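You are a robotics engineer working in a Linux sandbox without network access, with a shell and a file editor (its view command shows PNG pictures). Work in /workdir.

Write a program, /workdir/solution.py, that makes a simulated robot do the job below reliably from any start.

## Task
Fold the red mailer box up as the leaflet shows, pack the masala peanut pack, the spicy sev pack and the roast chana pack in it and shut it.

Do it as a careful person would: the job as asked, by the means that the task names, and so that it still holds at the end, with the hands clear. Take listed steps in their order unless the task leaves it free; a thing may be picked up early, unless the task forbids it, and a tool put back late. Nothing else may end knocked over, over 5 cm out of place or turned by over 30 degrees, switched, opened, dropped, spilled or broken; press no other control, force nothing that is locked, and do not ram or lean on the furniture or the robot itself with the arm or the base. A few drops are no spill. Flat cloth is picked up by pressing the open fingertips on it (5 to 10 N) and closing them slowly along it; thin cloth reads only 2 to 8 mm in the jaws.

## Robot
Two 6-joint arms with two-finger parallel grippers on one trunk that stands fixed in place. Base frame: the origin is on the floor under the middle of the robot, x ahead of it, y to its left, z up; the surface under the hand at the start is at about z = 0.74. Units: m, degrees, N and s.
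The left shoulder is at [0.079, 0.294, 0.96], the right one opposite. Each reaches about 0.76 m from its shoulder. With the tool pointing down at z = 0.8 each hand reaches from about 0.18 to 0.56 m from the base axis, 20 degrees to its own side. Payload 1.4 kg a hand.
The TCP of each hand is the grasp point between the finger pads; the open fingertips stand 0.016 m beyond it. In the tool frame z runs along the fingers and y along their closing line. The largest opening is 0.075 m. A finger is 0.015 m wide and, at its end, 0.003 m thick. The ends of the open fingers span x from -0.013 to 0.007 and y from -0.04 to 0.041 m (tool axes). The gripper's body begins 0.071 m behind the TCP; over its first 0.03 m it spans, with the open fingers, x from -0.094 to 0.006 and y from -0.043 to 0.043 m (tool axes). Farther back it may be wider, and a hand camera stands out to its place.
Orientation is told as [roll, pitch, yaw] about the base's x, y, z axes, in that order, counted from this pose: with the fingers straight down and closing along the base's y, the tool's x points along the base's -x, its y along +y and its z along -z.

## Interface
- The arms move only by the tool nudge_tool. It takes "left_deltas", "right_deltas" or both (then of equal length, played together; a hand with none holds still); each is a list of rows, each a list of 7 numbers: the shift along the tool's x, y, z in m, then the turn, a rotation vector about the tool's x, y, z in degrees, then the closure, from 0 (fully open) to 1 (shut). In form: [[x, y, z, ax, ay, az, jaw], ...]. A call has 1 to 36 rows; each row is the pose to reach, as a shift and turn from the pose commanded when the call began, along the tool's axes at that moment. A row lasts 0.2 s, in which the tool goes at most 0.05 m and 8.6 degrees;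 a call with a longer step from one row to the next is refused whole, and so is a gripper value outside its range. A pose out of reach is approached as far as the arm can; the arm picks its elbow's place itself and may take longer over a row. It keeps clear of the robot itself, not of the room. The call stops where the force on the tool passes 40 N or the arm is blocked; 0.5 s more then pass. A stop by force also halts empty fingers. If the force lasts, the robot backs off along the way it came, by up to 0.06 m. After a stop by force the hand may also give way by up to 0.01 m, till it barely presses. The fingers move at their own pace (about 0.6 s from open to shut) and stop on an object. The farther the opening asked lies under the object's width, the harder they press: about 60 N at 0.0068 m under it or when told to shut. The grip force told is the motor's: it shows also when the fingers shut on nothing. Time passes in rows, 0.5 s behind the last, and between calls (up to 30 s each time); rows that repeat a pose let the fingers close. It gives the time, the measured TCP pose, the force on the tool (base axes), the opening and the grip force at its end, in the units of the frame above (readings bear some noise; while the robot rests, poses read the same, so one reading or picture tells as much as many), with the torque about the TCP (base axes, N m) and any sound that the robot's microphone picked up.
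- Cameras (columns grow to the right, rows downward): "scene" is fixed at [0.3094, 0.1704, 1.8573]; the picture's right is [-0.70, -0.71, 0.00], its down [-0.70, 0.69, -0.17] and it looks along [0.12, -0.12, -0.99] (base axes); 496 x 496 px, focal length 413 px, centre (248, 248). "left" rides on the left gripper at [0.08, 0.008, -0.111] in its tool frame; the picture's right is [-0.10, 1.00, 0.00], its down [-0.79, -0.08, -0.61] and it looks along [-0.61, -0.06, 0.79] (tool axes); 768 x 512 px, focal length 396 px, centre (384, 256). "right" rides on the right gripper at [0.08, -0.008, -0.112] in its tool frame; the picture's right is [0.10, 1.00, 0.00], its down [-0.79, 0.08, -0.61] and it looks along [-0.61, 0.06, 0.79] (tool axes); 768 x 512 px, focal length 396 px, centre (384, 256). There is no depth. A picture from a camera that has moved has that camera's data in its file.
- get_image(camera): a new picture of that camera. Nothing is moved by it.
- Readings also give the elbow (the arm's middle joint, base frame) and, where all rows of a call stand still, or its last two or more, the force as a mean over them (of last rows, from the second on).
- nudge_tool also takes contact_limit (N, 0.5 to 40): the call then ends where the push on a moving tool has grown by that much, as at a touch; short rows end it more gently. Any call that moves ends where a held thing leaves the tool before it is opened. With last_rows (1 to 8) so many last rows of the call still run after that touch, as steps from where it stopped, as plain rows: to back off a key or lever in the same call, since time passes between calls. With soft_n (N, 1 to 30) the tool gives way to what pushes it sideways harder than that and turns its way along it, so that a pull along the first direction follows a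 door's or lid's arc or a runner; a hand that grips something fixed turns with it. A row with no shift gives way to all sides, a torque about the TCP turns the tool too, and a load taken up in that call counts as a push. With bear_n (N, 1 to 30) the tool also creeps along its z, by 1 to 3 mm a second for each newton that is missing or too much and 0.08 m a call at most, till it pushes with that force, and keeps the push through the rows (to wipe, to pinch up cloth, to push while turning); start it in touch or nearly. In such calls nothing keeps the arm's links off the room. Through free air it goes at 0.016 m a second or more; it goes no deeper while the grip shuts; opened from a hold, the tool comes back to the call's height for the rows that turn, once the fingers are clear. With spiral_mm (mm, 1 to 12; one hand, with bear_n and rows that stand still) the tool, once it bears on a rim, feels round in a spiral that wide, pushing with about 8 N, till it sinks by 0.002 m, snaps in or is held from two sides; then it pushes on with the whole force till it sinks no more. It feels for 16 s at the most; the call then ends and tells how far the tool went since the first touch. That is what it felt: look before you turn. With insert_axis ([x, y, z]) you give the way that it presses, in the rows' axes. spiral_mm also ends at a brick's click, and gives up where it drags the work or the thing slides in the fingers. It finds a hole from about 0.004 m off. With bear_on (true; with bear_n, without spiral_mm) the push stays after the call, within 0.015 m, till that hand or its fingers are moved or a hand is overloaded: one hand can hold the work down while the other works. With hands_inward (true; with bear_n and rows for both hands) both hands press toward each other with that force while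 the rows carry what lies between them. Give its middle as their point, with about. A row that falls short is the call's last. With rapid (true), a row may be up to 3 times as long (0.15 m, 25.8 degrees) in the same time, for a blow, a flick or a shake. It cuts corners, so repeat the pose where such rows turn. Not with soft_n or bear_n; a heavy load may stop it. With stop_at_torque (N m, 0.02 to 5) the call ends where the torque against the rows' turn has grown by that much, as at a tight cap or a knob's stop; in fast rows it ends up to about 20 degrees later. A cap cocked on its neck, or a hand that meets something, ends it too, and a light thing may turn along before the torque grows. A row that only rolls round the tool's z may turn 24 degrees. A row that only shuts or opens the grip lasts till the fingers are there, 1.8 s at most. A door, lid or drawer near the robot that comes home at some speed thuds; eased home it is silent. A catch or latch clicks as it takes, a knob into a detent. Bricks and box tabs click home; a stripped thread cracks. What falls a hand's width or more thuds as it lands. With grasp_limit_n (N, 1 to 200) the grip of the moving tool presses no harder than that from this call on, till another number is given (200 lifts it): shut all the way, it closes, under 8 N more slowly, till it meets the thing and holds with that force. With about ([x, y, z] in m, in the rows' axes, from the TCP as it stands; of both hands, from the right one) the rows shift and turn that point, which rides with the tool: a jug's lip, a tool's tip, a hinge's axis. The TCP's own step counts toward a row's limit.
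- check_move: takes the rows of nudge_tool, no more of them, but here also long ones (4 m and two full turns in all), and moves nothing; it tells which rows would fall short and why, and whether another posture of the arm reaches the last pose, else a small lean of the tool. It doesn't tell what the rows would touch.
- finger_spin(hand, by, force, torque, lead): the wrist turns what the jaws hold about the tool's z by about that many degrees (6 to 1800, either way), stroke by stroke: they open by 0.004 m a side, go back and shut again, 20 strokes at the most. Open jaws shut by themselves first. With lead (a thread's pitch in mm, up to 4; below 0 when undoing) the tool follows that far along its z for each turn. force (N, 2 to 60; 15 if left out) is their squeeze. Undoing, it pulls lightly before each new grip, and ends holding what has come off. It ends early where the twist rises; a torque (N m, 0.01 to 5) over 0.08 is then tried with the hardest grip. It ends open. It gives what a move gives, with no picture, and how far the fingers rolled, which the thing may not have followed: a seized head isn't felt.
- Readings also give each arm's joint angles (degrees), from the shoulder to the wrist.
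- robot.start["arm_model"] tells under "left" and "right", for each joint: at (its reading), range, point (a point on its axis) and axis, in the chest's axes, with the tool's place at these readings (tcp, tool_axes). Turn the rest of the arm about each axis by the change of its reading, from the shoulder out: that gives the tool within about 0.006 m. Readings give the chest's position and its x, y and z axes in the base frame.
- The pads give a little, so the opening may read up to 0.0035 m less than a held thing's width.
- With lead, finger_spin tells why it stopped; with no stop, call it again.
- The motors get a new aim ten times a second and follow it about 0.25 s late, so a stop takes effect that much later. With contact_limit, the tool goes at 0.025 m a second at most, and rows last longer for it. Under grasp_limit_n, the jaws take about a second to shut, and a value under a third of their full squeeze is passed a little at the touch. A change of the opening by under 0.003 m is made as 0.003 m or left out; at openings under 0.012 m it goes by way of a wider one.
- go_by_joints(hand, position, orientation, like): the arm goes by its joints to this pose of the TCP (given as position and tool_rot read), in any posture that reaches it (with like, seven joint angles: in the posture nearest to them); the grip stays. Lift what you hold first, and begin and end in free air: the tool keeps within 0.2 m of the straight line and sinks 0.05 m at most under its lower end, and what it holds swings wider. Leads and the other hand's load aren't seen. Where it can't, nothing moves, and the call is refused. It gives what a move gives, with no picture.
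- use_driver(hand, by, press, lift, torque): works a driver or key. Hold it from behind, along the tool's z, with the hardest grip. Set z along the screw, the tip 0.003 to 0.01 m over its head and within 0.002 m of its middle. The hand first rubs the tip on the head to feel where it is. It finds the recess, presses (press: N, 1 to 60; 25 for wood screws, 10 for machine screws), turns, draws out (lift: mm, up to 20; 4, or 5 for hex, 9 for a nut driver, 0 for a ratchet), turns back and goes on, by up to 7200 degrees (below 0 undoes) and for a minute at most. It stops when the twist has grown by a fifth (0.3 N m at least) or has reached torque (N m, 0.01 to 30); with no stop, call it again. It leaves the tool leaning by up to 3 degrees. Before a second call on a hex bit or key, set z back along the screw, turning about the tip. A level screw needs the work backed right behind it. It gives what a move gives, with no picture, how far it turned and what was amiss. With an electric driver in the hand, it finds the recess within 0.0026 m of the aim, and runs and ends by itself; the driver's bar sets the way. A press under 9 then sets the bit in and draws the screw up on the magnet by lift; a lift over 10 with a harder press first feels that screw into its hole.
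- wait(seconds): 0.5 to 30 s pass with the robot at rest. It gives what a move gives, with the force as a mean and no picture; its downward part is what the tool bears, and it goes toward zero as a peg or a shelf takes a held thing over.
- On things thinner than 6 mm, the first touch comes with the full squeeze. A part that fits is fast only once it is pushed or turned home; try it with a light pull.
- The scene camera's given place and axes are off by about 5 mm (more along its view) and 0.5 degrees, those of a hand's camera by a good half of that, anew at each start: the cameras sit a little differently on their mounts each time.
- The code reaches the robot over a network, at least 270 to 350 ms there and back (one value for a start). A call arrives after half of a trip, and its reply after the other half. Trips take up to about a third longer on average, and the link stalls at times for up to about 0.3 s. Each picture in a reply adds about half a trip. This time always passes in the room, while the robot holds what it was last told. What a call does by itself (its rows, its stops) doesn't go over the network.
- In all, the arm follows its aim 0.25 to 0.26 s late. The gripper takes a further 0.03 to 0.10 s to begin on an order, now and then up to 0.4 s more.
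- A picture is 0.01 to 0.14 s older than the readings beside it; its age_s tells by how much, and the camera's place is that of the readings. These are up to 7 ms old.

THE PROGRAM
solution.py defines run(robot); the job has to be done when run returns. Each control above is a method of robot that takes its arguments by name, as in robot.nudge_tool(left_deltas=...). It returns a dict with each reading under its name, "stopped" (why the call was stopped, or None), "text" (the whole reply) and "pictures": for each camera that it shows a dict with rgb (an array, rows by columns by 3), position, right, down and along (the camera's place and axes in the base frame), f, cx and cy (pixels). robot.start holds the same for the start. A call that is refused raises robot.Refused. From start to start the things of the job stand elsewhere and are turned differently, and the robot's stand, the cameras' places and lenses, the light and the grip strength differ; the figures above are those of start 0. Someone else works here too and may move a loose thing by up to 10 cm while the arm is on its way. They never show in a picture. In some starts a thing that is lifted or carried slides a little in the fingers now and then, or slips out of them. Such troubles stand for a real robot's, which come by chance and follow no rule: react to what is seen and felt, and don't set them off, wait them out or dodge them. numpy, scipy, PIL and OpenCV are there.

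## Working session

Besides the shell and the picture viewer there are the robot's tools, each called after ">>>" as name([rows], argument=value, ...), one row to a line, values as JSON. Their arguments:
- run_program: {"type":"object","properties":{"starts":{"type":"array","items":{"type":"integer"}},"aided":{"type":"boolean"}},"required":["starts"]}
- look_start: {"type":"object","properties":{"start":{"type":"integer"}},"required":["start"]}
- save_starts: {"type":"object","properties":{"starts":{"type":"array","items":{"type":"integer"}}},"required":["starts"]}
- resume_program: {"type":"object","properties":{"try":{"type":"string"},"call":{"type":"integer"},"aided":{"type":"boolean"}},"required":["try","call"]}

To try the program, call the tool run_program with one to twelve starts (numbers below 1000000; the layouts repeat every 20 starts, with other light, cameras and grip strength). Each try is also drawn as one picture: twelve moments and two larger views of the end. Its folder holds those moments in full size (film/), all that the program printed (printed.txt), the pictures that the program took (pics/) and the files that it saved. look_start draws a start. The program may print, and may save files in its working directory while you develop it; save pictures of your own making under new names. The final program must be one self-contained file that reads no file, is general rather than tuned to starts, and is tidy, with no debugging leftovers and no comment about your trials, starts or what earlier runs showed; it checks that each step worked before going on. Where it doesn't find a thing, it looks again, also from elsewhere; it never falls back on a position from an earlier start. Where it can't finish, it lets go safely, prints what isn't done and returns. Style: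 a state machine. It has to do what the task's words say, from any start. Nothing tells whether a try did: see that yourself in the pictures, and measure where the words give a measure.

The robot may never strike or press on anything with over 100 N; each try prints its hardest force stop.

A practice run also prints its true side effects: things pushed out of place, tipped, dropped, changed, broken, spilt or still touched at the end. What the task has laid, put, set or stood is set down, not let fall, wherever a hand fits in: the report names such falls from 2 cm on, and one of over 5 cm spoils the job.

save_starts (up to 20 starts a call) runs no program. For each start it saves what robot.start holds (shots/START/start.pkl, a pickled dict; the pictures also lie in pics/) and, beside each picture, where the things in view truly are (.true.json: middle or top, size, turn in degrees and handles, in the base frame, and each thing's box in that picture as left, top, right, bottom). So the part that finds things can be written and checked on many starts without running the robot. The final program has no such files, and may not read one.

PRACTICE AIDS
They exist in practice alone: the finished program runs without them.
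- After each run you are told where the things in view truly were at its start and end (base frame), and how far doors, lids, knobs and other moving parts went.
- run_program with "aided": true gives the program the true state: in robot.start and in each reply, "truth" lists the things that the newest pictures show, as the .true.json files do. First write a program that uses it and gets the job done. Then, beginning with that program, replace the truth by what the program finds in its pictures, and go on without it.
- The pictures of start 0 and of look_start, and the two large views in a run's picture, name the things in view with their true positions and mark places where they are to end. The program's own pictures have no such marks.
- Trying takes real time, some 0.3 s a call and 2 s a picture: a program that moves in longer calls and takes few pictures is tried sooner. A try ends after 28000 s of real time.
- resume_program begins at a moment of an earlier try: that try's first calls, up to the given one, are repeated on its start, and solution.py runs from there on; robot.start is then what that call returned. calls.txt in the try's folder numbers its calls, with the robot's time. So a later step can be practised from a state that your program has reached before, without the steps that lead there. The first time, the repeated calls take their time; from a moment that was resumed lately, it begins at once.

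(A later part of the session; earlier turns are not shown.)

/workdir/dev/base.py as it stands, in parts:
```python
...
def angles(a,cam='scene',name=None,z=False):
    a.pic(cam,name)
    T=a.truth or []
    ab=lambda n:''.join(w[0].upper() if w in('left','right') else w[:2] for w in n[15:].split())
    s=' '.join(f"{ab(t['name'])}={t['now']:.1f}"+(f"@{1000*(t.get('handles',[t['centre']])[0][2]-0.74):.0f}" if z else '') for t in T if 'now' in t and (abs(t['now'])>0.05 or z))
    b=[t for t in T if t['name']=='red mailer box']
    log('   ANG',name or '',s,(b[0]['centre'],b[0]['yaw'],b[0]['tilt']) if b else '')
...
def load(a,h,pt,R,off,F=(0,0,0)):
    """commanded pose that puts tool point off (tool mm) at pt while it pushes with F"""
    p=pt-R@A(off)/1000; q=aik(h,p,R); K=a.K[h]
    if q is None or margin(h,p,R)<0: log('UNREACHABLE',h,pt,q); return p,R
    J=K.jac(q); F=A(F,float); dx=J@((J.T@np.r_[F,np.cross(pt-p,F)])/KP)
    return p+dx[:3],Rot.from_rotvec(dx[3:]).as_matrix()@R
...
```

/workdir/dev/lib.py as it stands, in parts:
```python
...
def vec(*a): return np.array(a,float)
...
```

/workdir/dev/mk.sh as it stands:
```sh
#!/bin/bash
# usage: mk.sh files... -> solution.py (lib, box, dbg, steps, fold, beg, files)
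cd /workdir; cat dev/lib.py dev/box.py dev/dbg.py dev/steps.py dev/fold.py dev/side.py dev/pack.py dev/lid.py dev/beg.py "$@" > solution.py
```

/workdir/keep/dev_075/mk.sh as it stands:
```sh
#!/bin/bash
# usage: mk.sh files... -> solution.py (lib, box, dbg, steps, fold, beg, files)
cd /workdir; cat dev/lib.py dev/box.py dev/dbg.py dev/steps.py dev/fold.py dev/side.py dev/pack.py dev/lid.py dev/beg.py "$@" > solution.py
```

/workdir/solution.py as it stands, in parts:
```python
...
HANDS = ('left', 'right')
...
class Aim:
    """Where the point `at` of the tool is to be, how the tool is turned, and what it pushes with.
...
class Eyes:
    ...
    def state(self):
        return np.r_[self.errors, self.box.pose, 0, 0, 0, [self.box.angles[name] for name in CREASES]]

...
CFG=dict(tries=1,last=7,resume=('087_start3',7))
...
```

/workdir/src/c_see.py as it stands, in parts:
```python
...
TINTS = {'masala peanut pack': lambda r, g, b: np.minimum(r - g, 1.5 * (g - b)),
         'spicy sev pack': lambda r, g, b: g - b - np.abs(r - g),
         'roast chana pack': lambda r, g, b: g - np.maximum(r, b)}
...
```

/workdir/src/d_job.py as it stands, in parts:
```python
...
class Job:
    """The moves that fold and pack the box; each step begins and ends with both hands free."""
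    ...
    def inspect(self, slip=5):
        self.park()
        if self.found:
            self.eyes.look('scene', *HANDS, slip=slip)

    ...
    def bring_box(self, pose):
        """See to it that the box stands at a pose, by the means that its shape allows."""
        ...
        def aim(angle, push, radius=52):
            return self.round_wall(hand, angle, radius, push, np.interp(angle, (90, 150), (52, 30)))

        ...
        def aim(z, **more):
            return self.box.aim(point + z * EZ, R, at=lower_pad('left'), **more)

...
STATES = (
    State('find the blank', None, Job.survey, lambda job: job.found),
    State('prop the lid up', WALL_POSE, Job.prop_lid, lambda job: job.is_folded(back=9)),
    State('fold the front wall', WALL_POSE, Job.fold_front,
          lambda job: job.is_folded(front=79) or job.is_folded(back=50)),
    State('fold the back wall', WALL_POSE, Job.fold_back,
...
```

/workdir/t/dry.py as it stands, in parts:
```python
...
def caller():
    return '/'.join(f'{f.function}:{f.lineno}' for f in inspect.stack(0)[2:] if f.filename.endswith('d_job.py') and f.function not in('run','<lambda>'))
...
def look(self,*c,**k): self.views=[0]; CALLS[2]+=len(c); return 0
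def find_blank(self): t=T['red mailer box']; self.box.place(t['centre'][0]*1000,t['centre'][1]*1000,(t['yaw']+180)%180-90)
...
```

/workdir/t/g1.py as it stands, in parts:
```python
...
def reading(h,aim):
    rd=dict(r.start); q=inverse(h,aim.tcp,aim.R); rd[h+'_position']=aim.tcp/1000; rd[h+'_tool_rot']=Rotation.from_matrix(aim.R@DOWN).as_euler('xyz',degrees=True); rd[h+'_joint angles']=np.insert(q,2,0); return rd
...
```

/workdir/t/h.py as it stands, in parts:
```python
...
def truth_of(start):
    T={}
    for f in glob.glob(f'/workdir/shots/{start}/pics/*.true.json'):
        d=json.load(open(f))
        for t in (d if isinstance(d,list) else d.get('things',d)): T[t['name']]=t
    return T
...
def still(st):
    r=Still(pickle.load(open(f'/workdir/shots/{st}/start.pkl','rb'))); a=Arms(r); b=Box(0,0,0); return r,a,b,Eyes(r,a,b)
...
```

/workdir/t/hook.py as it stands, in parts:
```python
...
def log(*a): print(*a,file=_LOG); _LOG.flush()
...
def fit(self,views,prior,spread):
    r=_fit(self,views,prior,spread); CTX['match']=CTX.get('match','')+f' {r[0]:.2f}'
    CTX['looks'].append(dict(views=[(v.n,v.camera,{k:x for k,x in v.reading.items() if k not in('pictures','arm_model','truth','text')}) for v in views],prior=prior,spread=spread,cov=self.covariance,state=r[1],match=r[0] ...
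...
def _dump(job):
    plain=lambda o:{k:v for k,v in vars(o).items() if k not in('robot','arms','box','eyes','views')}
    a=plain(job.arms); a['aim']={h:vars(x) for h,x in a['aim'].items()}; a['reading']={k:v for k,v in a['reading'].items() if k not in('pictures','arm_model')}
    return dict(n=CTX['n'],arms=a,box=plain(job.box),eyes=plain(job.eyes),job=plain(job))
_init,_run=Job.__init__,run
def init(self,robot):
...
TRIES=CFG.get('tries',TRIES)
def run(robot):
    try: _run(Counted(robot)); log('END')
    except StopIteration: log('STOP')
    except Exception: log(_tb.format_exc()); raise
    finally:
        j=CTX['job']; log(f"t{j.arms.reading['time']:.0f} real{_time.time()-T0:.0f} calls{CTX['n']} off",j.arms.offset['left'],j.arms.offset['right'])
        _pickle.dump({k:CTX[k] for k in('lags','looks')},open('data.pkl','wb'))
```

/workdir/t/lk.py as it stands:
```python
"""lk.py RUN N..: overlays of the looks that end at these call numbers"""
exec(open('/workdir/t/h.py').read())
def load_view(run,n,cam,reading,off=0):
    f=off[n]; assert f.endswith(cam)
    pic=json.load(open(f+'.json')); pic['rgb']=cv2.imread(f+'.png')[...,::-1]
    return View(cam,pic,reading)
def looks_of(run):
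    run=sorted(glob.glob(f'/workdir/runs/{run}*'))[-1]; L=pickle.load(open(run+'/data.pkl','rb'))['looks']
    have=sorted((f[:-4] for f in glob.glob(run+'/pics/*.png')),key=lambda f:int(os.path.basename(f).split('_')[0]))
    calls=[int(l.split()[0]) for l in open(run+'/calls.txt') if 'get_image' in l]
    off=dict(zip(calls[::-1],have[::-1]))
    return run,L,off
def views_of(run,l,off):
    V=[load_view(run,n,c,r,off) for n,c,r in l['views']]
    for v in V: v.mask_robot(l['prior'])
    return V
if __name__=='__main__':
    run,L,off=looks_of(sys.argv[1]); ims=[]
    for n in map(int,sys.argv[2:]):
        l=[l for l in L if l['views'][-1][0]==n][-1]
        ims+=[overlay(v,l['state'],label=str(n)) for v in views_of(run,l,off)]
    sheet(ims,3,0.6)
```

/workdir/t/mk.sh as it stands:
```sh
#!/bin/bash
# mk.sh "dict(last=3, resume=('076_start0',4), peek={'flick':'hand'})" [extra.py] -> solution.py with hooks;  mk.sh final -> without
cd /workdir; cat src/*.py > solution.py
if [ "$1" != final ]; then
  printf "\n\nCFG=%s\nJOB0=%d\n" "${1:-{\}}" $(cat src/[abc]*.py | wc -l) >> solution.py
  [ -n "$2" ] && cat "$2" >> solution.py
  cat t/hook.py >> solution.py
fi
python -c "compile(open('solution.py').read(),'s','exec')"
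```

```bash
cd /workdir; cat src/c_see.py
```

```text
# -------------------------------------------------------------------------------------- seeing

def chart_blank():
    """A map of the flat blank's panels, and points all round them: panel, place, way out, cut or not."""
    chart, rows = np.full((600, 600), -1, np.int32), []
    for k, outline in enumerate(OUTLINES):
        cv2.fillPoly(chart, [np.round((outline[:, :2] + 300) * 16).astype(np.int32)], k, shift=4)
    for k, outline in enumerate(OUTLINES):
        ahead = np.roll(outline, -1, 0)
        up = EZ * np.sign(np.cross(outline, ahead).sum(0)[2])
        for a, b in zip(outline, ahead):
            n, out = int(np.linalg.norm(b - a) / 6), np.cross(unit(b - a), up)
            for p in a + np.outer((np.arange(n) + 0.5) / max(n, 1), b - a):
                x, y, _ = np.round(p + 2 * out + 300).astype(int)
                rows.append((k, p, out, chart[y, x] < 0))
    return chart, *map(np.array, zip(*rows))


def carries(name, panel):
    """Whether the panel moves with the crease of that name."""
    return panel is not None and (panel == name or carries(name, PANELS[panel][0]))


def corners(x, y, z):
    return np.array(np.meshgrid(x, y, z), float).reshape(3, -1).T


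OUTLINES = [np.c_[outline, np.zeros(len(outline))] for _, _, outline in PANELS.values()]
CHART, RIM_PANEL, RIM, RIM_OUT, RIM_CUT = chart_blank()
CARRIED = np.array([[carries(name, panel) for name in CREASES] for panel in NAMES])
BALL = np.array([unit(v) for v in corners(*[(-1, 0, 1)] * 3) if v.any()])
FINGER = np.r_[corners((-6, 6), (0, 3), 16), corners(-80, (0, 8), -45), corners(6, (0, 24), -45),
               corners((-95, 6), (0, 24), -58)]
GRIPPER = (corners((-95, 8), (-46, 46), (-60, -88)), corners((-74, -14), (-30, 30), (-85, -195)),
           np.r_[corners((66, 102), (-24, 24), (-133, -100)), corners(-15, (-6, 6), -120)])
FINGER_ENDS = np.array([(5, -39.5, 16), (5, 39.5, 16)])

# What a look estimates, as parts of one vector: each camera's seat on its mount (shift and turn),
# each arm's joint offsets, their play at that moment, the pose of the box and its creases.
MOUNT = {'scene': slice(0, 6), 'left': slice(6, 12), 'right': slice(12, 18)}
OFFSET = {'left': slice(18, 24), 'right': slice(24, 30)}
LASTING = 30
POSE, ANGLES = slice(30, 36), slice(36, 36 + len(CREASES))
PLAY = vec(0.3, 0.25, 0.3, 0.5, 0.5, 0.5)
DRIFT = np.diag(np.r_[np.zeros(18), PLAY, PLAY] ** 2) / 16


class View:
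    """A picture: where its camera is said to be, how red each pixel is, and which the robot hides."""

    def __init__(self, camera, picture, reading):
        self.camera, self.reading = camera, reading
        self.rgb = cv2.GaussianBlur(picture['rgb'].astype(np.float32), (0, 0), 0.8)
        r, g, b = self.rgb.transpose(2, 0, 1)
        self.red = np.clip((r - g - np.abs(g - b)) / (r + 12), 0, 1)
        self.f, self.centre = picture['f'], vec(picture['cx'], picture['cy']) - 0.5
        self.seat = vec(*picture['position']) * 1000, np.c_[picture['right'], picture['down'], picture['along']]
        if camera in HANDS:
            p, R = read_pose(reading, camera)
            self.seat = R.T @ (self.seat[0] - p), R.T @ self.seat[1]
        self.scale = 4 if camera in HANDS else 1

    def mounted(self, state):
        """The camera's place and axes on what carries it."""
        (at, axes), error = self.seat, state[MOUNT[self.camera]]
        return at + axes @ error[:3], axes @ turn(error[3:])

    def eye(self, state, play=0):
        """The camera's place and axes in the room."""
        at, axes = self.mounted(state)
        if self.camera not in HANDS:
            return at, axes
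        p, R = true_pose(self.reading, self.camera, state[OFFSET[self.camera]] + play)
        return p + R @ at, R @ axes

    def pixels(self, points, eye):
        seen = (points - eye[0]) @ eye[1]
        return self.centre + self.f * seen[..., :2] / np.maximum(seen[..., 2:], 5)

    def rays(self, pixels, eye):
        return np.c_[(pixels - self.centre) / self.f, np.ones(len(pixels))] @ eye[1].T

    def on_level(self, pixel, eye, z):
        ray = self.rays([pixel], eye)[0]
        return eye[0] + ray * (z - eye[0][2]) / ray[2]

    def mask_robot(self, state):
        """Mark the pixels that the arms may hide, and weigh the others as card or not card."""
        eye, self.hidden = self.eye(state), np.zeros(self.red.shape, np.uint8)
        for hand in HANDS:
            p, R = true_pose(self.reading, hand, state[OFFSET[hand]])
            finger = FINGER + (0, self.reading[hand + '_grip_width'] * 500, 0)
            parts = [p + part @ R.T for part in (finger, finger * (1, -1, 1), *GRIPPER)]
            joints = forward(hand, read_joints(self.reading, hand))[2]
            parts += [np.r_[a + 45 * BALL, b + 45 * BALL] for a, b in zip(joints[1:4], joints[2:5])]
            for part in parts[:3] if hand == self.camera else parts:
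                part = (part[:, None] + BALL * (2.5 if hand == self.camera else 10)).reshape(-1, 3)
                part = part[(part - eye[0]) @ eye[1][:, 2] > 12]
                if len(part) > 2:
                    cv2.fillConvexPoly(self.hidden, cv2.convexHull(self.pixels(part, eye).astype(np.int32)), 1)
        self.weight = cv2.resize(np.clip((self.red - 0.33) * 8, -1, 1) * (1 - self.hidden), None,
                                 fx=1 / self.scale, fy=1 / self.scale, interpolation=cv2.INTER_AREA)

    def shadow(self, outlines, eye):
        """The small picture's pixels that these flat shapes cover."""
        image = np.zeros(self.weight.shape, np.uint8)
        pixels = ((self.pixels(np.concatenate(outlines), eye) + 0.5) / self.scale - 0.5) * 8
        for polygon in np.split(np.clip(pixels, -3e4, 3e4).astype(np.int32), np.cumsum([*map(len, outlines)])[:-1]):
            cv2.fillPoly(image, [polygon], 1, shift=3)
        return image

    def cover(self, outlines, eye):
        """How well the shapes cover what is red and nothing else."""
        return float(np.vdot(self.shadow(outlines, eye), self.weight))

    def red_ends(self, pixels, ways, reach):
        """How far out from each pixel the red ends, and whether it does so clearly."""
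        steps = np.arange(-reach - 3, reach + 4.0)
        x, y = (pixels[:, None] + steps[:, None] * ways[:, None]).transpose(2, 0, 1)
        red = np.minimum(map_coordinates(self.red, (y, x), order=1, mode='nearest'), 0.55)
        hidden = map_coordinates(self.hidden, (y, x), order=0, cval=1)
        drop = (red[:, :-4] + red[:, 1:-3] - red[:, 3:-1] - red[:, 4:]) / 2
        drop *= (hidden[:, :-4] + hidden[:, 4:] == 0) & (red[:, :-4] > 0.3)
        best = 1 + np.argmax((drop * (1 - 0.4 * (steps[2:-2] / reach) ** 2))[:, 1:-1], 1)
        before, peak, after = (drop[np.arange(len(best)), best + k] for k in (-1, 0, 1))
        fine = np.clip((before - after) / np.minimum(2 * (before - 2 * peak + after), -1e-3), -1, 1)
        return steps[best + 2] + fine, peak > 0.17

    def fingertip(self, near):
        """The pixel at which a dark finger, coming from the picture's lower edge, ends."""
        left, top = near.astype(int) - (30, 28)
        patch = self.rgb[top:top + 80, left:left + 60].max(2)
        dark, bright = np.percentile(patch[65:], 20), np.median(patch[:30])
        labels = cv2.connectedComponents((patch < (dark + bright) / 2).astype(np.uint8))[1]
        rows, columns = np.nonzero(labels == 1 + np.argmax(np.bincount(labels[65:].ravel(), minlength=2)[1:]))
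        if bright < 1.3 * dark or len(rows) < 300 or rows.min() < 2:
            return None
        end = rows < rows.min() + 4
        return (left + columns[end].mean(), top + rows.min()) if 10 < end.sum() < 60 else None


class Shape:
    """The panels of the box in the room, as a state vector has them."""

    def __init__(self, state):
        x, y, yaw, lift, roll, tip = state[POSE]
        frames = fold(dict(zip(CREASES, state[ANGLES]))).values()
        self.origin, self.R = vec(x, y, TABLE + lift), rot(EZ, yaw) @ turn(vec(roll, tip, 0))
        self.heel = self.origin + rot(EZ, yaw) @ EX * HALF_X
        self.turns = self.R @ np.array([R for R, _ in frames])
        self.shifts = self.heel + (np.array([t for _, t in frames]) - EX * HALF_X) @ self.R.T

    def outlines(self):
        return [(flat + EZ * CARD / 2) @ R.T + t for flat, R, t in zip(OUTLINES, self.turns, self.shifts)]

    def faces(self, at):
        """The height, in the flat blank, of the face that each panel turns to this place."""
        return np.where(np.sum((at - self.shifts) * self.turns[:, :, 2], 1) > CARD / 2, CARD, 0)

    def first_hit(self, at, rays):
        """How far along each ray it first meets the card."""
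        start, ways = np.einsum('kj,kji->ki', at - self.shifts, self.turns)[:, None], rays @ self.turns
        far = (self.faces(at)[:, None] - start[..., 2]) / (ways[..., 2] + 1e-9)
        x, y, _ = np.clip(np.round(start + far[..., None] * ways + 300), 0, 599).astype(int).transpose(2, 0, 1)
        return np.where((CHART[y, x] == np.arange(len(NAMES))[:, None]) & (far > 0), far, np.inf).min(0)

    def edges(self, view, eye):
        """The rim points where red should end in this view: panel, place, pixel and way out."""
        def placed(flat):
            return np.einsum('nij,nj->ni', self.turns[RIM_PANEL], flat) + self.shifts[RIM_PANEL]

        face = np.outer(self.faces(eye[0])[RIM_PANEL], EZ)
        points = placed(RIM + face)
        pixels, depth = view.pixels(points, eye), (points - eye[0]) @ eye[1][:, 2]
        along, out, rim = (view.pixels(placed(RIM + to), eye) - pixels
                           for to in (face + np.cross(EZ, RIM_OUT), face + RIM_OUT, CARD * EZ - face))
        ways = along[:, ::-1] * (1, -1) / (np.linalg.norm(along, axis=1)[:, None] + 1e-9)
        ways *= np.sign(np.sum(out * ways, 1))[:, None]
        k = np.flatnonzero((depth > 30) & np.all((pixels > 4) & (pixels < 2 * view.centre - 4), 1))
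        k = k[view.hidden[pixels[k, 1].astype(int), pixels[k, 0].astype(int)] == 0]
        cuts = k[RIM_CUT[k]]  # a brown cut edge close in front of a point would be taken for it
        veiled = (cdist(pixels[k], pixels[cuts]) < 4) & (depth[k, None] > depth[cuts] + 20)
        k = k[~veiled.any(1) & (np.linalg.norm(along[k], axis=1) > 0.15)]
        spread = np.sum(out * ways, 1)[k] + 0.02
        by = np.maximum(2.5, 1.6 * spread)
        within, beyond = (self.first_hit(eye[0], view.rays(pixels[k] + s * by[:, None] * ways[k], eye))
                          for s in (-1, 1))
        cut_shows = RIM_CUT[k] & (np.sum(rim * ways, 1)[k] > 2) & (beyond > depth[k])
        k = k[(np.abs(within - depth[k]) < by / spread + 3) & (np.isinf(beyond) | cut_shows)]
        return RIM_PANEL[k], points[k], pixels[k], ways[k]

    def twists(self):
        """How the panels move with each number of the pose and with each crease."""
        turns = [twist(R @ point + t, R @ axis)
                 for (point, axis), R, t in zip(CREASES.values(), self.turns[1:], self.shifts[1:])]
        pose = [slide(EX), slide(EY), twist(self.origin, EZ), slide(EZ),
                twist(self.heel, self.R[:, 0]), twist(self.heel, self.R[:, 1])]
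        return np.array(pose).T, np.array(turns).T


def slide(way):
    return np.r_[way, 0, 0, 0]


def twist(point, axis):
    return np.radians(np.r_[np.cross(point, axis), axis])


def pulls(view, eye, points, ways):
    """How far each point's pixel goes along its way for a unit slide or twist of the point."""
    seen = (points - eye[0]) @ eye[1]
    slope = np.c_[ways, -np.sum(ways * seen[:, :2], 1) / seen[:, 2]] * view.f / seen[:, 2:] @ eye[1].T
    return np.c_[slope, np.cross(points, slope)], view.f / seen[:, 2]


def mount_twists(eye):
    return np.array([slide(axis) for axis in eye[1].T] + [twist(eye[0], axis) for axis in eye[1].T]).T


def climb(score, start, spread, tries, rng):
    """Improve a vector by random steps in one or two of its numbers at a time."""
    best, top = start, score(start)
    free = np.flatnonzero(spread)
    for _ in range(tries):
        trial, k = best.copy(), rng.choice(free, rng.integers(1, 3))
        trial[k] += rng.normal(size=len(k)) * spread[k] * rng.choice((0.15, 0.5, 1.5))
        value = score(trial)
        if value > top:
            best, top = trial, value
    return best


Fit = namedtuple('Fit', 'match state covariance cover')


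class Eyes:
    """Fits the folded blank to pictures, and learns on the way how cameras and joints are off."""

    def __init__(self, robot, arms, box):
        self.robot, self.arms, self.box = robot, arms, box
        self.rng = np.random.default_rng(0)
        self.errors = np.zeros(LASTING)
        hand_mount, joints = (3, 3, 5, 0.3, 0.3, 0.3), (1, 1, 1.3, 2.5, 2.5, 2.5)
        self.covariance = np.diag(np.r_[5, 5, 9, 0.5, 0.5, 0.5, hand_mount, hand_mount, joints, joints] ** 2)
        self.doubt, self.expected, self.views = dict.fromkeys(CREASES, 0.3), {}, {}

    def take(self, camera):
        view = View(camera, self.robot.get_image(camera=camera)['pictures'][camera], self.arms.reading)
        view.mask_robot(self.errors)
        return view

    def expect(self, angles, doubt=15):
        """Note where some creases should be after the coming moves, and by how much they may not be."""
        self.expected.update(angles)
        self.doubt.update(dict.fromkeys(angles, doubt))

    def priors(self, slip, tilt):
        """State and spread as expected; after a big fold also as if it had come off by half or not at all."""
        seen, hoped, doubt = (vec(*values.values()) for values in (
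            self.box.angles, {**self.box.angles, **self.expected}, self.doubt))
        shapes, change = [(hoped, doubt)], np.abs(hoped - seen)
        if change.max() > 40:
            shapes += [(angles, np.maximum(doubt, 25 * (change > 10))) for angles in ((seen + hoped) / 2, seen)]
        for angles, doubt in shapes:
            back = angles[list(CREASES).index('back')]
            tip = back / 2 * (4 < back < 45)  # the lid's weight may tip the box onto its back wall
            yield (np.r_[self.errors, self.box.pose, 0, 0, tip, angles],
                   np.r_[slip, slip, slip / 2, tilt, tilt, max(tilt, 1.4 * tip), doubt])

    def best_fit(self, views, priors):
        """The fit from the first prior, unless another one covers the red clearly better."""
        first, *others = (self.fit(views, *prior) for prior in priors)
        return max([first] + [fit for fit in others if fit.cover > first.cover + 60], key=lambda fit: fit.cover)

    def look(self, *cameras, slip=5, tilt=0.2):
        """Bring the box up to date, and return how far it was from where it was taken to be."""
        views, before = [self.take(camera) for camera in cameras], self.box.pose
        fit = self.best_fit(views, self.priors(slip, tilt))
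        if fit.match < 0.65:
            if 'scene' not in cameras:
                views.insert(0, self.take('scene'))
            moved = [(self.search(views[0], prior, 140, 45), spread) for prior, spread in self.priors(8, tilt)]
            fit = self.best_fit(views, [*self.priors(slip, tilt), *moved])
        self.accept(views, fit, 0.45)
        return np.linalg.norm((self.box.pose - before) * (1, 1, 2))

    def find_blank(self, camera):
        """Find the flat blank anywhere in a camera's picture."""
        view, (prior, spread) = self.take(camera), next(self.priors(8, 0.1))
        prior[POSE][:2] = 400, 170
        for reach in (500, 60):
            prior = self.search(view, prior, reach, 180)
        self.accept([view], self.fit([view], prior, spread), 0.6)

    def accept(self, views, fit, least):
        if fit.match < least:
            raise Trouble('the box is not to be made out')
        self.errors, self.covariance = fit.state[:LASTING], fit.covariance[:LASTING, :LASTING] + DRIFT
        self.expected, self.views = {}, {view.camera: view for view in views}
        for view, play in zip(views, fit.state[ANGLES.stop:].reshape(-1, 6)):
            if view.camera in HANDS:
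                self.arms.offset[view.camera] = fit.state[OFFSET[view.camera]] + play
        self.box.place(*fit.state[POSE][:3])
        for name, angle, doubt in zip(CREASES, fit.state[ANGLES], np.diag(fit.covariance)[ANGLES] ** 0.5):
            self.box.angles[name] = angle
            self.doubt[name] = max(doubt, min(self.doubt[name], 3))

    def search(self, view, state, reach, degrees):
        """The state with the box shifted and turned to where it covers the red best."""
        eye, place, found = view.eye(state), vec(*state[POSE][:2], TABLE), []
        margin = int(reach * view.f / np.linalg.norm(place - eye[0]) / view.scale)
        weight, middle = np.pad(view.weight, margin), view.pixels(place, eye)
        for yaw in np.arange(-degrees, degrees + 1, 5):
            trial = state.copy()
            trial[POSE][2] = (trial[POSE][2] + yaw + 180) % 360 - 180
            shadow = view.shadow(Shape(trial).outlines(), eye).astype(np.float32)
            shift = np.subtract(cv2.minMaxLoc(cv2.matchTemplate(weight, shadow, cv2.TM_CCORR))[3], margin)
            trial[POSE][:2] = view.on_level(middle + shift * view.scale, eye, TABLE)[:2]
            found.append((view.cover(Shape(trial).outlines(), eye), trial))
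        return max(found, key=lambda result: result[0])[1]

    def guess(self, views, prior, spread):
        """A rough state, from the red areas alone."""
        unsure = np.r_[np.diag(self.covariance) ** 0.5, spread]
        unsure[:OFFSET['left'].start] = 0
        for hand in set(HANDS) - {view.camera for view in views}:
            unsure[OFFSET[hand]] = 0
        unsure[unsure < 1] = 0

        def score(state):
            outlines = Shape(state).outlines()
            strain = np.sum(np.log1p(((state - prior) / np.maximum(unsure, 1)) ** 2 / 2))
            return sum(view.cover(outlines, view.eye(state)) for view in views) - 16 * strain

        state = climb(score, prior, unsure, 400, self.rng)
        for k in ANGLES.start + np.flatnonzero(unsure[ANGLES] > 9):
            angles = np.clip(prior[k] + unsure[k] * np.linspace(-3, 3, 31), -60, 115)
            state = max([state] + [np.r_[state[:k], angle, state[k + 1:]] for angle in angles], key=score)
        return climb(score, state, unsure, 300, self.rng)

    def fit(self, views, prior, spread):
        """Move the model's edges onto those in the pictures; the share that gets there is the match."""
        size, plays = len(prior), np.zeros(6 * len(views))
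        state, prior = np.r_[self.guess(views, prior, spread), plays], np.r_[prior, plays]
        known = np.diag(np.r_[np.ones(LASTING), spread, np.tile(PLAY, len(views))] ** -2.0)
        known[:LASTING, :LASTING] = np.linalg.inv(self.covariance)
        damping = np.zeros(len(state))
        damping[ANGLES] = 0.02
        for reach in (20, 14, 10, 7, 5, 4, 4):
            shape = Shape(state)
            found = [self.measure(view, shape, state, slice(size + 6 * k, size + 6 * k + 6), reach)
                     for k, view in enumerate(views)]
            slopes, misses, noise, clear = map(np.concatenate, zip(*found))
            step = np.zeros(len(state))
            for slack in (4, 4, 2, 1, 1, 1):
                left = (misses - slopes @ step) / noise
                weight = clear / (3 * noise * (1 + (left / slack) ** 2)) ** 2
                information = known + slopes.T @ (weight[:, None] * slopes)
                step = np.linalg.solve(information + np.diag(damping),
                                       slopes.T @ (weight * misses) + known @ (prior - state))
            state = state + step
        outlines, plays = Shape(state).outlines(), state[size:].reshape(-1, 6)
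        return Fit(np.sum(clear & (np.abs(left) < 2)) / max(len(clear), 30), state, np.linalg.inv(information),
                   sum(view.cover(outlines, view.eye(state, play)) for view, play in zip(views, plays)))

    def measure(self, view, shape, state, play, reach):
        """For each expected edge in a view: its slopes by the state, miss, noise, and if it is clear."""
        eye = view.eye(state, state[play])
        panel, points, pixels, ways = shape.edges(view, eye)
        pull, zoom = pulls(view, eye, points, ways)
        slopes = np.zeros((len(panel), len(state)))
        of_pose, of_creases = shape.twists()
        slopes[:, POSE], slopes[:, ANGLES] = pull @ of_pose, pull @ of_creases * CARRIED[panel]
        slopes[:, MOUNT[view.camera]] = -pull @ mount_twists(eye)
        if view.camera in HANDS:
            joints = forward(view.camera, read_joints(view.reading, view.camera))[2:]
            slopes[:, play] = slopes[:, OFFSET[view.camera]] = -pull @ np.array([*map(twist, *joints)]).T
        else:
            reach = max(3, reach // 3)
        misses, clear = view.red_ends(pixels, ways, reach)
        return slopes, misses, np.hypot(max(0.6, reach / 5), 0.5 * zoom), clear

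    def find_fingers(self, views):
        """Learn how a hand's camera sits from where the open fingertips are in its pictures."""
        view = views[0]
        for end in FINGER_ENDS:
            seat = view.mounted(self.errors)
            expected = view.pixels(end, seat)
            found = [pixel for pixel in (v.fingertip(expected) for v in views) if pixel is not None]
            if found:
                slopes = np.zeros((2, LASTING))
                pull = pulls(view, seat, np.array([end, end]), np.eye(2))[0]
                slopes[:, MOUNT[view.camera]] = -pull @ mount_twists(seat)
                shared = self.covariance @ slopes.T
                gain = shared @ np.linalg.inv(slopes @ shared + 2 * np.eye(2))
                self.errors = self.errors + gain @ (np.median(found, 0) - expected)
                self.covariance = self.covariance - gain @ shared.T


# The colour of each pack, as a measure that is higher on it than on tray, table, box and the others.
TINTS = {'masala peanut pack': lambda r, g, b: np.minimum(r - g, 1.5 * (g - b)),
         'spicy sev pack': lambda r, g, b: g - b - np.abs(r - g),
         'roast chana pack': lambda r, g, b: g - np.maximum(r, b)}
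PACK = corners((-39, 39), (-21, 21), (0, 18))
PLAN = np.stack(np.meshgrid(np.arange(180, 700.0), np.arange(-520, 480.0), TABLE + 22, indexing='ij'), -1)[:, :, 0]
COMPASS = np.array([(cosd(a), sind(a)) for a in range(0, 360, 10)])


def pack_spot(name, view, eye):
    """The places of the plan that have a pack's colour, and which of them border on the robot."""
    pixels = view.pixels(PLAN, eye).astype(np.float32)
    rgb = cv2.remap(view.rgb, pixels, None, cv2.INTER_LINEAR)
    hidden = cv2.remap(view.hidden, pixels, None, cv2.INTER_NEAREST, borderValue=1)
    tint = np.maximum(TINTS[name](*rgb.transpose(2, 0, 1)) / (rgb.max(2) + 12), 0) * (1 - hidden)
    peak = np.unravel_index(cv2.GaussianBlur(tint, (0, 0), 10).argmax(), tint.shape)
    away = np.linalg.norm(PLAN - PLAN[peak], axis=2)
    inside, around = np.percentile(tint[away < 20], 70), np.percentile(tint[(away > 55) & (away < 70)], 75)
    mask = cv2.morphologyEx((tint > (inside + around) / 2).astype(np.uint8), cv2.MORPH_OPEN, np.ones((3, 3)))
    labels = cv2.connectedComponents(cv2.dilate(mask, np.ones((5, 5))))[1] * mask
    spot = labels == 1 + np.argmax(np.bincount(labels[away < 20], minlength=2)[1:])
    spot &= inside > max(0.22, around + 0.1)
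    return PLAN[spot], cv2.dilate(hidden, np.ones((7, 7)))[spot] > 0


def pack_pose(name, view, eye):
    """The middle of a lying pack's underside and its heading, or None if it is not in plain view."""
    places, bordering = pack_spot(name, view, eye)
    if len(places) < 1500:
        return None
    reaches = places[:, :2] @ COMPASS.T
    free = ~bordering[reaches.argmax(0)]

    def misses(x):
        """By how much the outline is off all round; x ends with the heading and the blur's margin."""
        rays = x[:3] + PACK @ rot(EZ, x[3]).T - eye[0]
        outline = eye[0] + rays * (places[0, 2] - eye[0][2]) / rays[:, 2:]
        return np.r_[((outline[:, :2] @ COMPASS.T).max(0) - x[4] - reaches.max(0)) * free,
                     (x[2] - TABLE - 6) / 1.5, 2 * x[4] - 1]

    best = min((least_squares(misses, np.r_[places.mean(0)[:2], TABLE + 6, yaw, 0.5], loss='soft_l1')
                for yaw in (0, 45, 90, 135)), key=lambda result: result.cost)
    if free.sum() < 28 or np.percentile(np.abs(best.fun[:-2]), 80) > 2.5:
        return None
    return best.x[:3], best.x[3]
```

```bash
cd /workdir; cat t/dry.py t/dryall.sh t/bench.py t/sum.py t/ed.py t/h.py t/lg.sh
```

```text
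"""mock run of the final-form source: joint margins and clearances. usage: dry.py starts [first state] [last state]"""
exec(open('/workdir/t/h.py').read()); sys.path.insert(0,'/workdir/dev'); sys.dont_write_bytecode=True
import geo as G, inspect
OLD={n:n for n in('front','back','lid','tuck')}
for s in HANDS:
    for a,b in(('front ear','fear'),('back ear','bear'),('outer','outer'),('top','top'),('inner','inner'),('wing','wing')): OLD[f'{s} {a}']=b+s[0].upper()
ALL=os.environ.get('ALL'); FAST=os.environ.get('FAST'); DRAW=os.environ.get('DRAW','').split(','); ims=[]
def caller():
    return '/'.join(f'{f.function}:{f.lineno}' for f in inspect.stack(0)[2:] if f.filename.endswith('d_job.py') and f.function not in('run','<lambda>'))
def put(self,h,p,R):
    self.reading[h+'_position']=p/1000; self.reading[h+'_tool_rot']=Rotation.from_matrix(R@DOWN).as_euler('xyz',degrees=True); self.reading[h+'_joint angles']=np.insert(inverse(h,p,R),2,0)
def play(self,paths,pace=40,bend=8,rest=0,**o):
    box=JOB.box; tag=caller(); free=inspect.stack(0)[1].function=='swing'; worst={}; mm=(99,); gap=(999,); ch=999; lean=0
    cmd={h:self.rows(h,a,pace,bend) for h,a in paths.items()}; sent=dict(self.sent); self.sent={h:read_pose(self.reading,h) for h in HANDS}
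    real={h:self.rows(h,[a.but(push=(0,0,0),gap=a.gap) for a in aims],20,10) for h,aims in paths.items()}; self.sent=sent
    for h,aims in paths.items():
        self.aim[h]=aims[-1]
        for a in aims:
            q=inverse(h,a.tcp,a.R); m=min((q-JOINT_LOW).min(),(JOINT_HIGH-q).min(),q[2]-20)
            if m<mm[0]: mm=(round(m),h[0],q.round())
    CALLS[0]+=1; CALLS[1]+=max(map(len,cmd.values()))
    for i in range(max(map(len,cmd.values()))):
        for h in cmd: *self.sent[h],self.gap[h]=cmd[h][min(i,len(cmd[h])-1)]
        if not FAST or 'shove' in tag: gap=min(gap,G.armgap(*[G.armpts(h,*self.sent[h],1-self.gap[h]/75) for h in HANDS]))
    for i in range(max(map(len,real.values())))[::-1][::2 if FAST else 1][::-1]:
        for h in real:
            p,R,g=real[h][min(i,len(real[h])-1)]; put(self,h,p,R); pts=G.armpts(h,p,R,1-g/75); ch=min(ch,G.chest(pts))
            for part,P in pts.items():
                for n,c,Q,half in THINGS:
                    d=np.linalg.norm(np.maximum(np.abs((P-c)@Q)-half,0),axis=1).min()
                    if d<15 and 'pick' not in tag and d<worst.get((h[0],part,n),(99,))[0]: worst[(h[0],part,n)]=(d,part)
            for d,part,panel in [] if FAST else G.clear(pts,box.origin,box.pose[2],{OLD[k]:v for k,v in box.angles.items()},15 if free else 6):
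                if not(free or ALL or panel=='table') or not free and (part[0]=='f' and int(part[1:])<=16 or part=='tip'): continue
                k=(h[0],'f' if part[0]=='f' else part,panel)
                if d<worst.get(k,(99,))[0]: worst[k]=(d,part)
    for h in HANDS: self.reading[h+'_grip_width']=max(self.gap[h],HOLD[h])/1000
    out=' '.join(f'{k[0]}.{v[1]}-{k[2]}:{v[0]:.0f}' for k,v in sorted(worst.items(),key=lambda x:x[1][0])[:4])
    if mm[0]<5: out+=f' MARGIN{mm}'
    if gap[0]<28: out+=f' GAP{gap}'
    if ch<15: out+=f' CHEST{ch}'
    if out and (tag,out) not in SEEN: print(ST,tag,out); SEEN.add((tag,out))
    if any(d and tag.startswith(d) for d in DRAW):
        for az,el in ((box.pose[2]+270,15),(box.pose[2]+180,15),(180,89)): ims.append(G.preview(box.origin,box.pose[2],{OLD[k]:v for k,v in box.angles.items()},[G.armpts(h,*read_pose(self.reading,h),1-self.gap[h]/75) for h in HANDS],az,el,label=tag))
    return 0
def jaws(self,h,gap,force=200):
    self.gap[h]=gap; HOLD[h]=41 if force==16 else 0; self.reading[h+'_grip_width']=max(gap,HOLD[h])/1000; CALLS[0]+=1; return 1
def look(self,*c,**k): self.views=[0]; CALLS[2]+=len(c); return 0
def find_blank(self): t=T['red mailer box']; self.box.place(t['centre'][0]*1000,t['centre'][1]*1000,(t['yaw']+180)%180-90)
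def take(self,cam):
    v=View(cam,self.robot.start['pictures'][cam],self.arms.reading); return v
def pack_pose(n,v,e): t=T[n]; return vec(*t['centre'])*1000-(0,0,9),t['yaw']
def pack_spot(n,v,e): return np.tile(JOB.box.origin if 'is_packed' in caller() else vec(*T[n]['centre'])*1000,(400,1)),0
_shove=Job.shove
def shove(self,poses):
    P=np.vstack([np.linspace(a,b,12) for a,b in zip([self.box.pose]+poses,poses)]); w={}
    for p in P:
        W=Box(*p).origin+RIM@rot(EZ,p[2]).T; w['x']=max(w.get('x',0),W[:,0].max())
        for n,c,Q,half in THINGS[:1]: w[n]=min(w.get(n,99),np.linalg.norm(np.maximum(np.abs((W-c)@Q)-half,0)[:,:2],axis=1).min())
    if w['x']>722 or w['tray']<15: print(ST,'shove',P[0],P[-1],np.round(list(w.values())))
    _shove(self,poses)
Arms.play,Arms.jaws,Arms.settle,Eyes.look,Eyes.find_blank,Eyes.find_fingers,Eyes.take,Job.shove=play,jaws,lambda s,h:0,look,find_blank,lambda s,v:0,take,shove
_where=Arms.where
Arms.where=lambda s,h:_where(s,h)+(10*EZ if 'touch_top' in caller() else 0)
SEEN=set(); first,last=(int(a) for a in (sys.argv[2:]+['0','99'][len(sys.argv)-2:]))
for ST in eval('['+sys.argv[1]+']'):
    T=truth_of(ST); r=still(ST)[0]; JOB=Job(r); JOB.arms.clicks=4; HOLD=dict.fromkeys(HANDS,0); CALLS=[0,0,0]; s=T['spicy sev pack']; ps=[vec(*T[n]['centre'])*1000 for n in TINTS]
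    THINGS=[('tray',vec(*ps[1][:2],747),rot(EZ,heading(ps[2]-ps[0])+90),vec(68,128,7))]+[('pack',vec(*T[n]['centre'])*1000,rot(EZ,T[n]['yaw']),vec(39,21,9)) for n in TINTS]
    for k,(name,step) in enumerate(STATES.items()):
        if k>last: break
        if k<first:
            if k==first-1: exec(os.environ.get('SET',''))
            continue
        try: step(JOB)
        except Trouble as t: print(ST,name,'TROUBLE',t)
print('calls, rows, pictures',CALLS)
if ims: sheet(ims,3,1)
#!/bin/bash
cd /workdir; (FAST=1 python t/dry.py 0,1,2,3,4,5,6,7,8,9 $@ > /tmp/d1.txt &  FAST=1 python t/dry.py 10,11,12,13,14,15,16,17,18,19 $@ > /tmp/d2.txt; wait)
cat /tmp/d1.txt /tmp/d2.txt | python -c "
import sys,re,collections
B=collections.defaultdict(list)
for l in sys.stdin:
    p=l.split(); m=re.findall(r'(\S+-(?:pack|tray)):(\d+)',l)
    for k,v in m: B[p[1],k].append((int(v),int(p[0])))
    for k in('MARGIN','GAP','CHEST'):
        for v in re.findall(k+r'\(?(-?\d+)',l): B[p[1],k].append((int(v),int(p[0])))
    if 'TROUBLE' in l or p[1]=='shove': print(l.strip())
for k,v in B.items():
    if min(v)[0]<(28 if k[1]=='GAP' else 3 if k[1]=='MARGIN' else 10): print(*k,sorted(v)[:3])
"
"""bench.py RUN.. : refit stored looks with the present source; errors relative to each run's common error"""
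exec(open('/workdir/t/lk.py').read().split("if __name__")[0])
import multiprocessing as mp
def one(job):
    run,l,off=job
    try: V=views_of(run,l,off)
    except Exception as e: return None
    r,a,b,E=still(0); E.covariance=l['cov']; t=time.process_time()
    m,s,c=E.fit(V,l['prior'],l['spread']); return m,s,time.process_time()-t
if __name__=='__main__':
    allE=[];allO=[]
    for name in sys.argv[1:]:
        run,L,off=looks_of(name); L=[l for l in L if l['truth'][1] is not None and l['prior'][ANGLES].max()>3]
        with mp.Pool(2) as p: R=p.map(one,[(run,l,off) for l in L])
        L,R=zip(*[(l,r) for l,r in zip(L,R) if r])
        E=np.array([r[1][POSE][:3]-l['truth'][1][:3] for l,r in zip(L,R)]); O=np.array([l['state'][POSE][:3]-l['truth'][1][:3] for l in L])
        med=np.median(E,0); E-=med; O-=med; allE+=list(E); allO+=list(O)
        print(run[-10:],'common',med,'rms new',E.std(0).round(2),'old',O.std(0).round(2),'match %.3f old %.3f'%(np.mean([r[0] for r in R]),np.mean([l['match'] for l in L])),'t %.1f'%np.mean([r[2] for r in R]))
        for l,r,e,o in zip(L,R,E,O):
            ang=l['truth'][0]; bad=[f'{k}:{v:.0f}({ang[k]:.0f})' for k,v in zip(CREASES,r[1][ANGLES]) if k in ang and abs(v-ang[k])>(14 if 'ear' in k or 'top' in k or 'inner' in k else 5)]
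            if np.abs(e).max()>3 or np.abs(o).max()>3 or bad or r[0]<.72: print('   ',l['views'][-1][0],l['tag'],''.join(c[0] for _,c,_ in l['views']),'%.2f(%.2f)'%(r[0],l['match']),e,o,*bad)
"""sum.py N [M]: short summary of the logs of runs N..M"""
import sys,glob,re
lo=int(sys.argv[1]); hi=int(sys.argv[2]) if len(sys.argv)>2 else 999
for d in sorted(glob.glob('/workdir/runs/*')):
    n=int(d.split('/')[-1][:3])
    if not lo<=n<=hi: continue
    print('#####',d.split('/')[-1]); st=''; cl=0
    try: lines=open(d+'/log.txt').read().split('\n')
    except OSError: continue
    D=[[float(x) for x in m.split()] for m in re.findall(r' d\[([^\]]*)\]',' '.join(lines))]; import numpy as np
    C=np.median(D,0) if D else np.zeros(3); print('  common',C.round(1),end=' ')
    for l in lines:
        l=re.sub(r' +',' ',l).replace('[ ','[').replace("'",'')
        if l.startswith('=='): st=l.split(' t')[0] if 0 else re.sub(r'== (\d+) .* (#\d+).*',r'<\1 \2>',l); print(st,end=' '); continue
        show=False
        if l.startswith('L'):
            m=re.search(r' [slr]+((?: \d\.\d\d)+)',l); ms=[float(x) for x in m[1].split()] if m else [0]
            dd=re.search(r'd\[([^\]]*)\]',l); e=[abs(float(x)-c) for x,c in zip(dd[1].split(),C)] if dd else [0,0,0]
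            bad=[x for x in re.findall(r'(\w+?)(-?\d+)\((-?\d+)\)',l) if abs(int(x[1])-int(x[2]))>(14 if x[0] in('Lt','Li','Rt','Ri') or x[0][-1]=='e' else 7)]
            show=len(ms)>1 or ms[-1]<0.65 or max(e[:2])>6 or e[2]>3 or bad
        elif l.startswith(' !'): show='click' not in l and 'left the tool' not in l; l=l[:170]
        elif l[:2] in('m ','s '):
            e=[abs(int(x)) for x in re.search(r' e\[([^\]]*)\]',l)[1].split()]; show=max(e)>(22 if l[0]=='m' else 12)
        elif l.startswith('j') or l.startswith(' SEE'): show=False
        else: show=bool(l.strip())
        if show: print("\n "+l[:200],end="")
    print()
def edit(p,*pairs):
    p='/workdir/src/'+{'a':'a_arms','b':'b_box','c':'c_see','d':'d_job'}[p]+'.py'; s=open(p).read()
    for a,b in pairs:
        if isinstance(a,tuple):
            i=s.index(a[0]); j=s.index(a[1],i); s=s[:i]+b+s[j:]
        else:
            assert a in s,a
            s=s.replace(a,b)
    open(p,'w').write(s)
"""offline harness for the final-form source"""
import sys,pickle,glob,json,os,time
for f in sorted(glob.glob('/workdir/src/*.py')): exec(compile(open(f).read(),f,'exec'))
np.set_printoptions(precision=1,suppress=True,linewidth=200)
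TN={'front wall':'front','back wall':'back','lid':'lid','tuck flap':'tuck'}
for _s in HANDS:
    for _a,_b in(('front ear','front ear'),('back ear','back ear'),('outer wall','outer'),('wall top','top'),('inner wall','inner'),('lid wing','wing')): TN[f'{_s} {_a}']=f'{_s} {_b}'
def truth_of(start):
    T={}
    for f in glob.glob(f'/workdir/shots/{start}/pics/*.true.json'):
        d=json.load(open(f))
        for t in (d if isinstance(d,list) else d.get('things',d)): T[t['name']]=t
    return T
class Still:
    class Refused(Exception): pass
    def __init__(s,start): s.start=start
    def get_image(s,camera): return s.start
def still(st):
    r=Still(pickle.load(open(f'/workdir/shots/{st}/start.pkl','rb'))); a=Arms(r); b=Box(0,0,0); return r,a,b,Eyes(r,a,b)
def overlay(view,state,play=0,label=''):
    im=np.clip(view.rgb[...,::-1]*(1-0.35*view.hidden[...,None]*vec(1,1,0)),0,255).astype(np.uint8).copy()
    eye=view.eye(state,play); _,_,u,n=Shape(state).edges(view,eye); off,ok=view.red_ends(u,n,3)
    for p,o,g in zip(u,off,ok): cv2.circle(im,tuple(int(v*16) for v in p),24 if view.scale>1 else 10,(0,255,0) if g and abs(o)<2 else (255,0,255),-1,shift=4)
    if view.camera!='scene': im=im[::-1,::-1].copy()
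    else: im=np.pad(im,((8,8),(136,136),(0,0)))
    cv2.putText(im,label,(5,22),0,0.7,(0,255,255),2); return im
def sheet(ims,cols,scale,out='/tmp/m.png'):
    while len(ims)%cols: ims.append(ims[0]*0)
    cv2.imwrite(out,cv2.resize(np.vstack([np.hstack(ims[i:i+cols]) for i in range(0,len(ims),cols)]),None,fx=scale,fy=scale,interpolation=cv2.INTER_AREA))
#!/bin/bash
# lg.sh [run prefix]: print a run's log
cd /workdir; R=$(ls -d runs/${1}* | tail -1); echo $R; rm -f last; ln -s $R last
sed -E -e 's/ +/ /g' -e 's/\[ /[/g' -e "s/'//g" $R/log.txt | cut -c1-260
```

```bash
cd /workdir; python - <<'E'
s=open('t/hook.py').read()
i=s.index("_init,_run=Job.__init__,run"); j=s.index("def run(robot):")
s=s[:i]+'''_init,_run,_bring=Job.__init__,run,Job.bring_box
INDEX={s.name:k for k,s in enumerate(STATES)}
def init(self,robot):
    _init(self,robot); CTX['job']=self
    if CFG.get('resume'):
        d=_pickle.load(open('/workdir/runs/%s/state%s.pkl'%CFG['resume'][:2],'rb')); CTX['n']=d['n']; K=CFG['resume'][-1]
        self.found,self.pressed,self.packed=K>0,{s for s,k in(('left',5),('right',7)) if K>k},set(list(TINTS)[:max(0,K-11)])
        for o,k in((self.arms,'arms'),(self.box,'box'),(self.eyes,'eyes'),(self,'job')): vars(o).update(d[k])
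        self.arms.aim={h:Aim(**x) for h,x in self.arms.aim.items()}; exec(CFG.get('set',''))
def bring(job,pose):
    name=_inspect.currentframe().f_back.f_locals['state'].name; k=INDEX.get(name,-1); seen=CTX.setdefault('dumped',Counter())
    log(f"== {k if k>=0 else 99} {name} #{CTX['n']} t{job.arms.reading['time']:.0f} real{_time.time()-T0:.0f}")
    _pickle.dump(_dump(job),open(f"state{k if k>=0 else 99}{'_%d'%seen[k] if seen[k] else ''}.pkl",'wb')); seen[k]+=1
    if k>CFG.get('last',99): raise StopIteration
    _bring(job,pose)
Job.__init__,Job.bring_box=init,bring
_print=print
def print(*a): log('  PRINT',*a); _print(*a)
T0=_time.time()
if CFG.get('resume'): STATES=STATES[CFG['resume'][-1]:]
TRIES=CFG.get('tries',TRIES)
'''+s[j:]
open('t/hook.py','w').write(s)

s=open('t/dry.py').read()
s=s.replace("def look(self,*c,**k): self.views=[0]; CALLS[2]+=len(c); return 0","def look(self,*c,**k): self.views=dict.fromkeys(c,0); CALLS[2]+=len(c); self.box.angles.update(self.expected); self.expected={}; return 0")
s=s.replace("def find_blank(self):","def find_blank(self,cam):").replace("'is_packed' in caller()","'is_in_box' in caller()")
s=s.replace("HOLD[h]=41 if force==16 else 0;","HOLD[h]=41 if force==16 else 0 if force==200 else 3;")
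s=s.replace("JOB.arms.clicks=4;","")
s=s.replace("""    for k,(name,step) in enumerate(STATES.items()):""","""    for k,state in enumerate(STATES):""")
s=s.replace("""        try: step(JOB)
        except Trouble as t: print(ST,name,'TROUBLE',t)""","""        JOB.arms.clicks=2*(k>=4)+2*(k>=6)
        try: JOB.bring_box(state.pose); state.act(JOB); JOB.inspect()
        except Trouble as t: print(ST,state.name,'TROUBLE',t); JOB.eyes.look()
        if not state.is_done(JOB): print(ST,state.name,'not done')""")
s=s.replace("    for h in HANDS: self.reading[h+'_grip_width']=max(self.gap[h],HOLD[h])/1000","    for h in HANDS: self.reading[h+'_grip_width']=max(self.gap[h],HOLD[h],8*('roll_side' in tag))/1000")
open('t/dry.py','w').write(s)
s=open('t/bench.py').read()
s=s.replace("m,s,c=E.fit(","m,s,c,_=E.fit(")
open('t/bench.py','w').write(s)
E
time python t/dry.py 0
```

```text
0 close the left side TROUBLE the left hand cannot reach [304.  77. 910.]
0 lock the left side TROUBLE the left hand cannot reach [304.  77. 910.]
0 lock the left side not done
0 close the right side TROUBLE the left hand cannot reach [304.  77. 910.]
0 lock the right side TROUBLE the left hand cannot reach [304.  77. 910.]
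0 lock the right side not done
0 fold the right wing TROUBLE the left hand cannot reach [304.  77. 910.]
0 fold the right wing not done
0 fold the left wing TROUBLE the left hand cannot reach [304.  77. 910.]
0 fold the left wing not done
0 fold the tuck flap TROUBLE the left hand cannot reach [304.  77. 910.]
0 fold the tuck flap not done
0 pack the masala peanut pack TROUBLE the left hand cannot reach [304.  77. 910.]
0 pack the masala peanut pack not done
0 pack the spicy sev pack TROUBLE the left hand cannot reach [304.  77. 910.]
0 pack the spicy sev pack not done
0 pack the roast chana pack TROUBLE the left hand cannot reach [304.  77. 910.]
0 pack the roast chana pack not done
0 shut the lid TROUBLE the left hand cannot reach [304.  77. 910.]
0 shut the lid not done
calls, rows, pictures [88, 652, 41]
real	0m27.371s
user	0m25.521s
sys	0m0.174s
```

```bash
cd /workdir; python - <<'E'
s=open('t/dry.py').read()
s=s.replace("""        JOB.arms.clicks=2*(k>=4)+2*(k>=6)
        try: JOB.bring_box(state.pose); state.act(JOB)""","""        try: JOB.bring_box(state.pose); JOB.arms.clicks=2*(k>=4)+2*(k>=6); state.act(JOB)""")
open('t/dry.py','w').write(s)
E
time python t/dry.py 0
```

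```text
0 hover:104/carry_by_front:213/bring_box:245  MARGIN(3, 'l', array([ 39.,  50.,  49.,  85., 102.,  47.]))
0 wring:558/fold_tuck:614  MARGIN(-1, 'l', array([ 15.,  27., 159., -89.,  67., -79.]))
0 hover:104/touch_top:525/shut:705 r.f23-wingR:11
0 shut:723 l.f35-wingL:0
calls, rows, pictures [284, 1927, 122]
real	1m22.222s
user	1m16.007s
sys	0m0.161s
```

```bash
cd /workdir; cat > /tmp/fb.py <<'E'
exec(open('/workdir/t/h.py').read())
import multiprocessing as mp
def one(st):
    r,a,b,E=still(st); T=truth_of(st)['red mailer box']; t=time.process_time()
    try: E.find_blank('scene')
    except Trouble as e: return st,str(e)
    return st,b.pose,b.pose-vec(T['centre'][0]*1000,T['centre'][1]*1000,(T['yaw']+180)%180-90),round(time.process_time()-t,1)
with mp.Pool(2) as p:
    for r in p.map(one,range(20)): print(*r)
E
python /tmp/fb.py; t/mk.sh "dict()"
```

```text
0 [423.9 199.2 -11.7] [-0.1  3.2  0.3] 2.7
1 [399.9 146.8 -12.3] [-3.1 -4.2  0.7] 3.1
2 [377.1 157.1  27.7] [ 5.1  7.1 -0.3] 2.6
3 [419.4 204.3 -26. ] [-5.6 -0.7  0. ] 2.9
4 [434.1 220.4  33.8] [-0.9 -0.6 -0.2] 2.5
5 [393.4 180.7  33.9] [ 1.4 -0.3 -0.1] 2.3
6 [415.5 158.  -12.9] [5.5 6.  0.1] 3.1
7 [387.  178.4  18.1] [-4.   0.4  0.1] 1.9
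8 [361.1 199.4  17.6] [-0.9 -5.6 -0.4] 2.0
9 [380.  197.2  12.3] [-14.    2.2  -0.7] 2.5
10 [408.  221.1 -33.3] [ 4.   7.1 -0.3] 1.8
11 [413.6 221.1  25.7] [-5.4 -2.9 -0.3] 2.1
12 [416.9 175.4  13.8] [17.9 -1.6  0.8] 1.7
13 [379.4 113.8   4.5] [ 4.4 -6.2  0.5] 1.7
14 [383.5 163.  -13.3] [ 1.5 -6.   0.7] 1.8
15 [437.7 197.  -27.7] [12.7 -4.   0.3] 1.7
16 [372.  197.3 -27.6] [ 1.  -0.7 -0.6] 1.9
17 [426.8 126.  -27.8] [ 4.8 -5.   0.2] 1.9
18 [363.4 116.   18.7] [ 0.4  1.  -0.3] 2.1
19 [429.5 130.8  -0.2] [ 1.5  2.8 -0.2] 1.7
```

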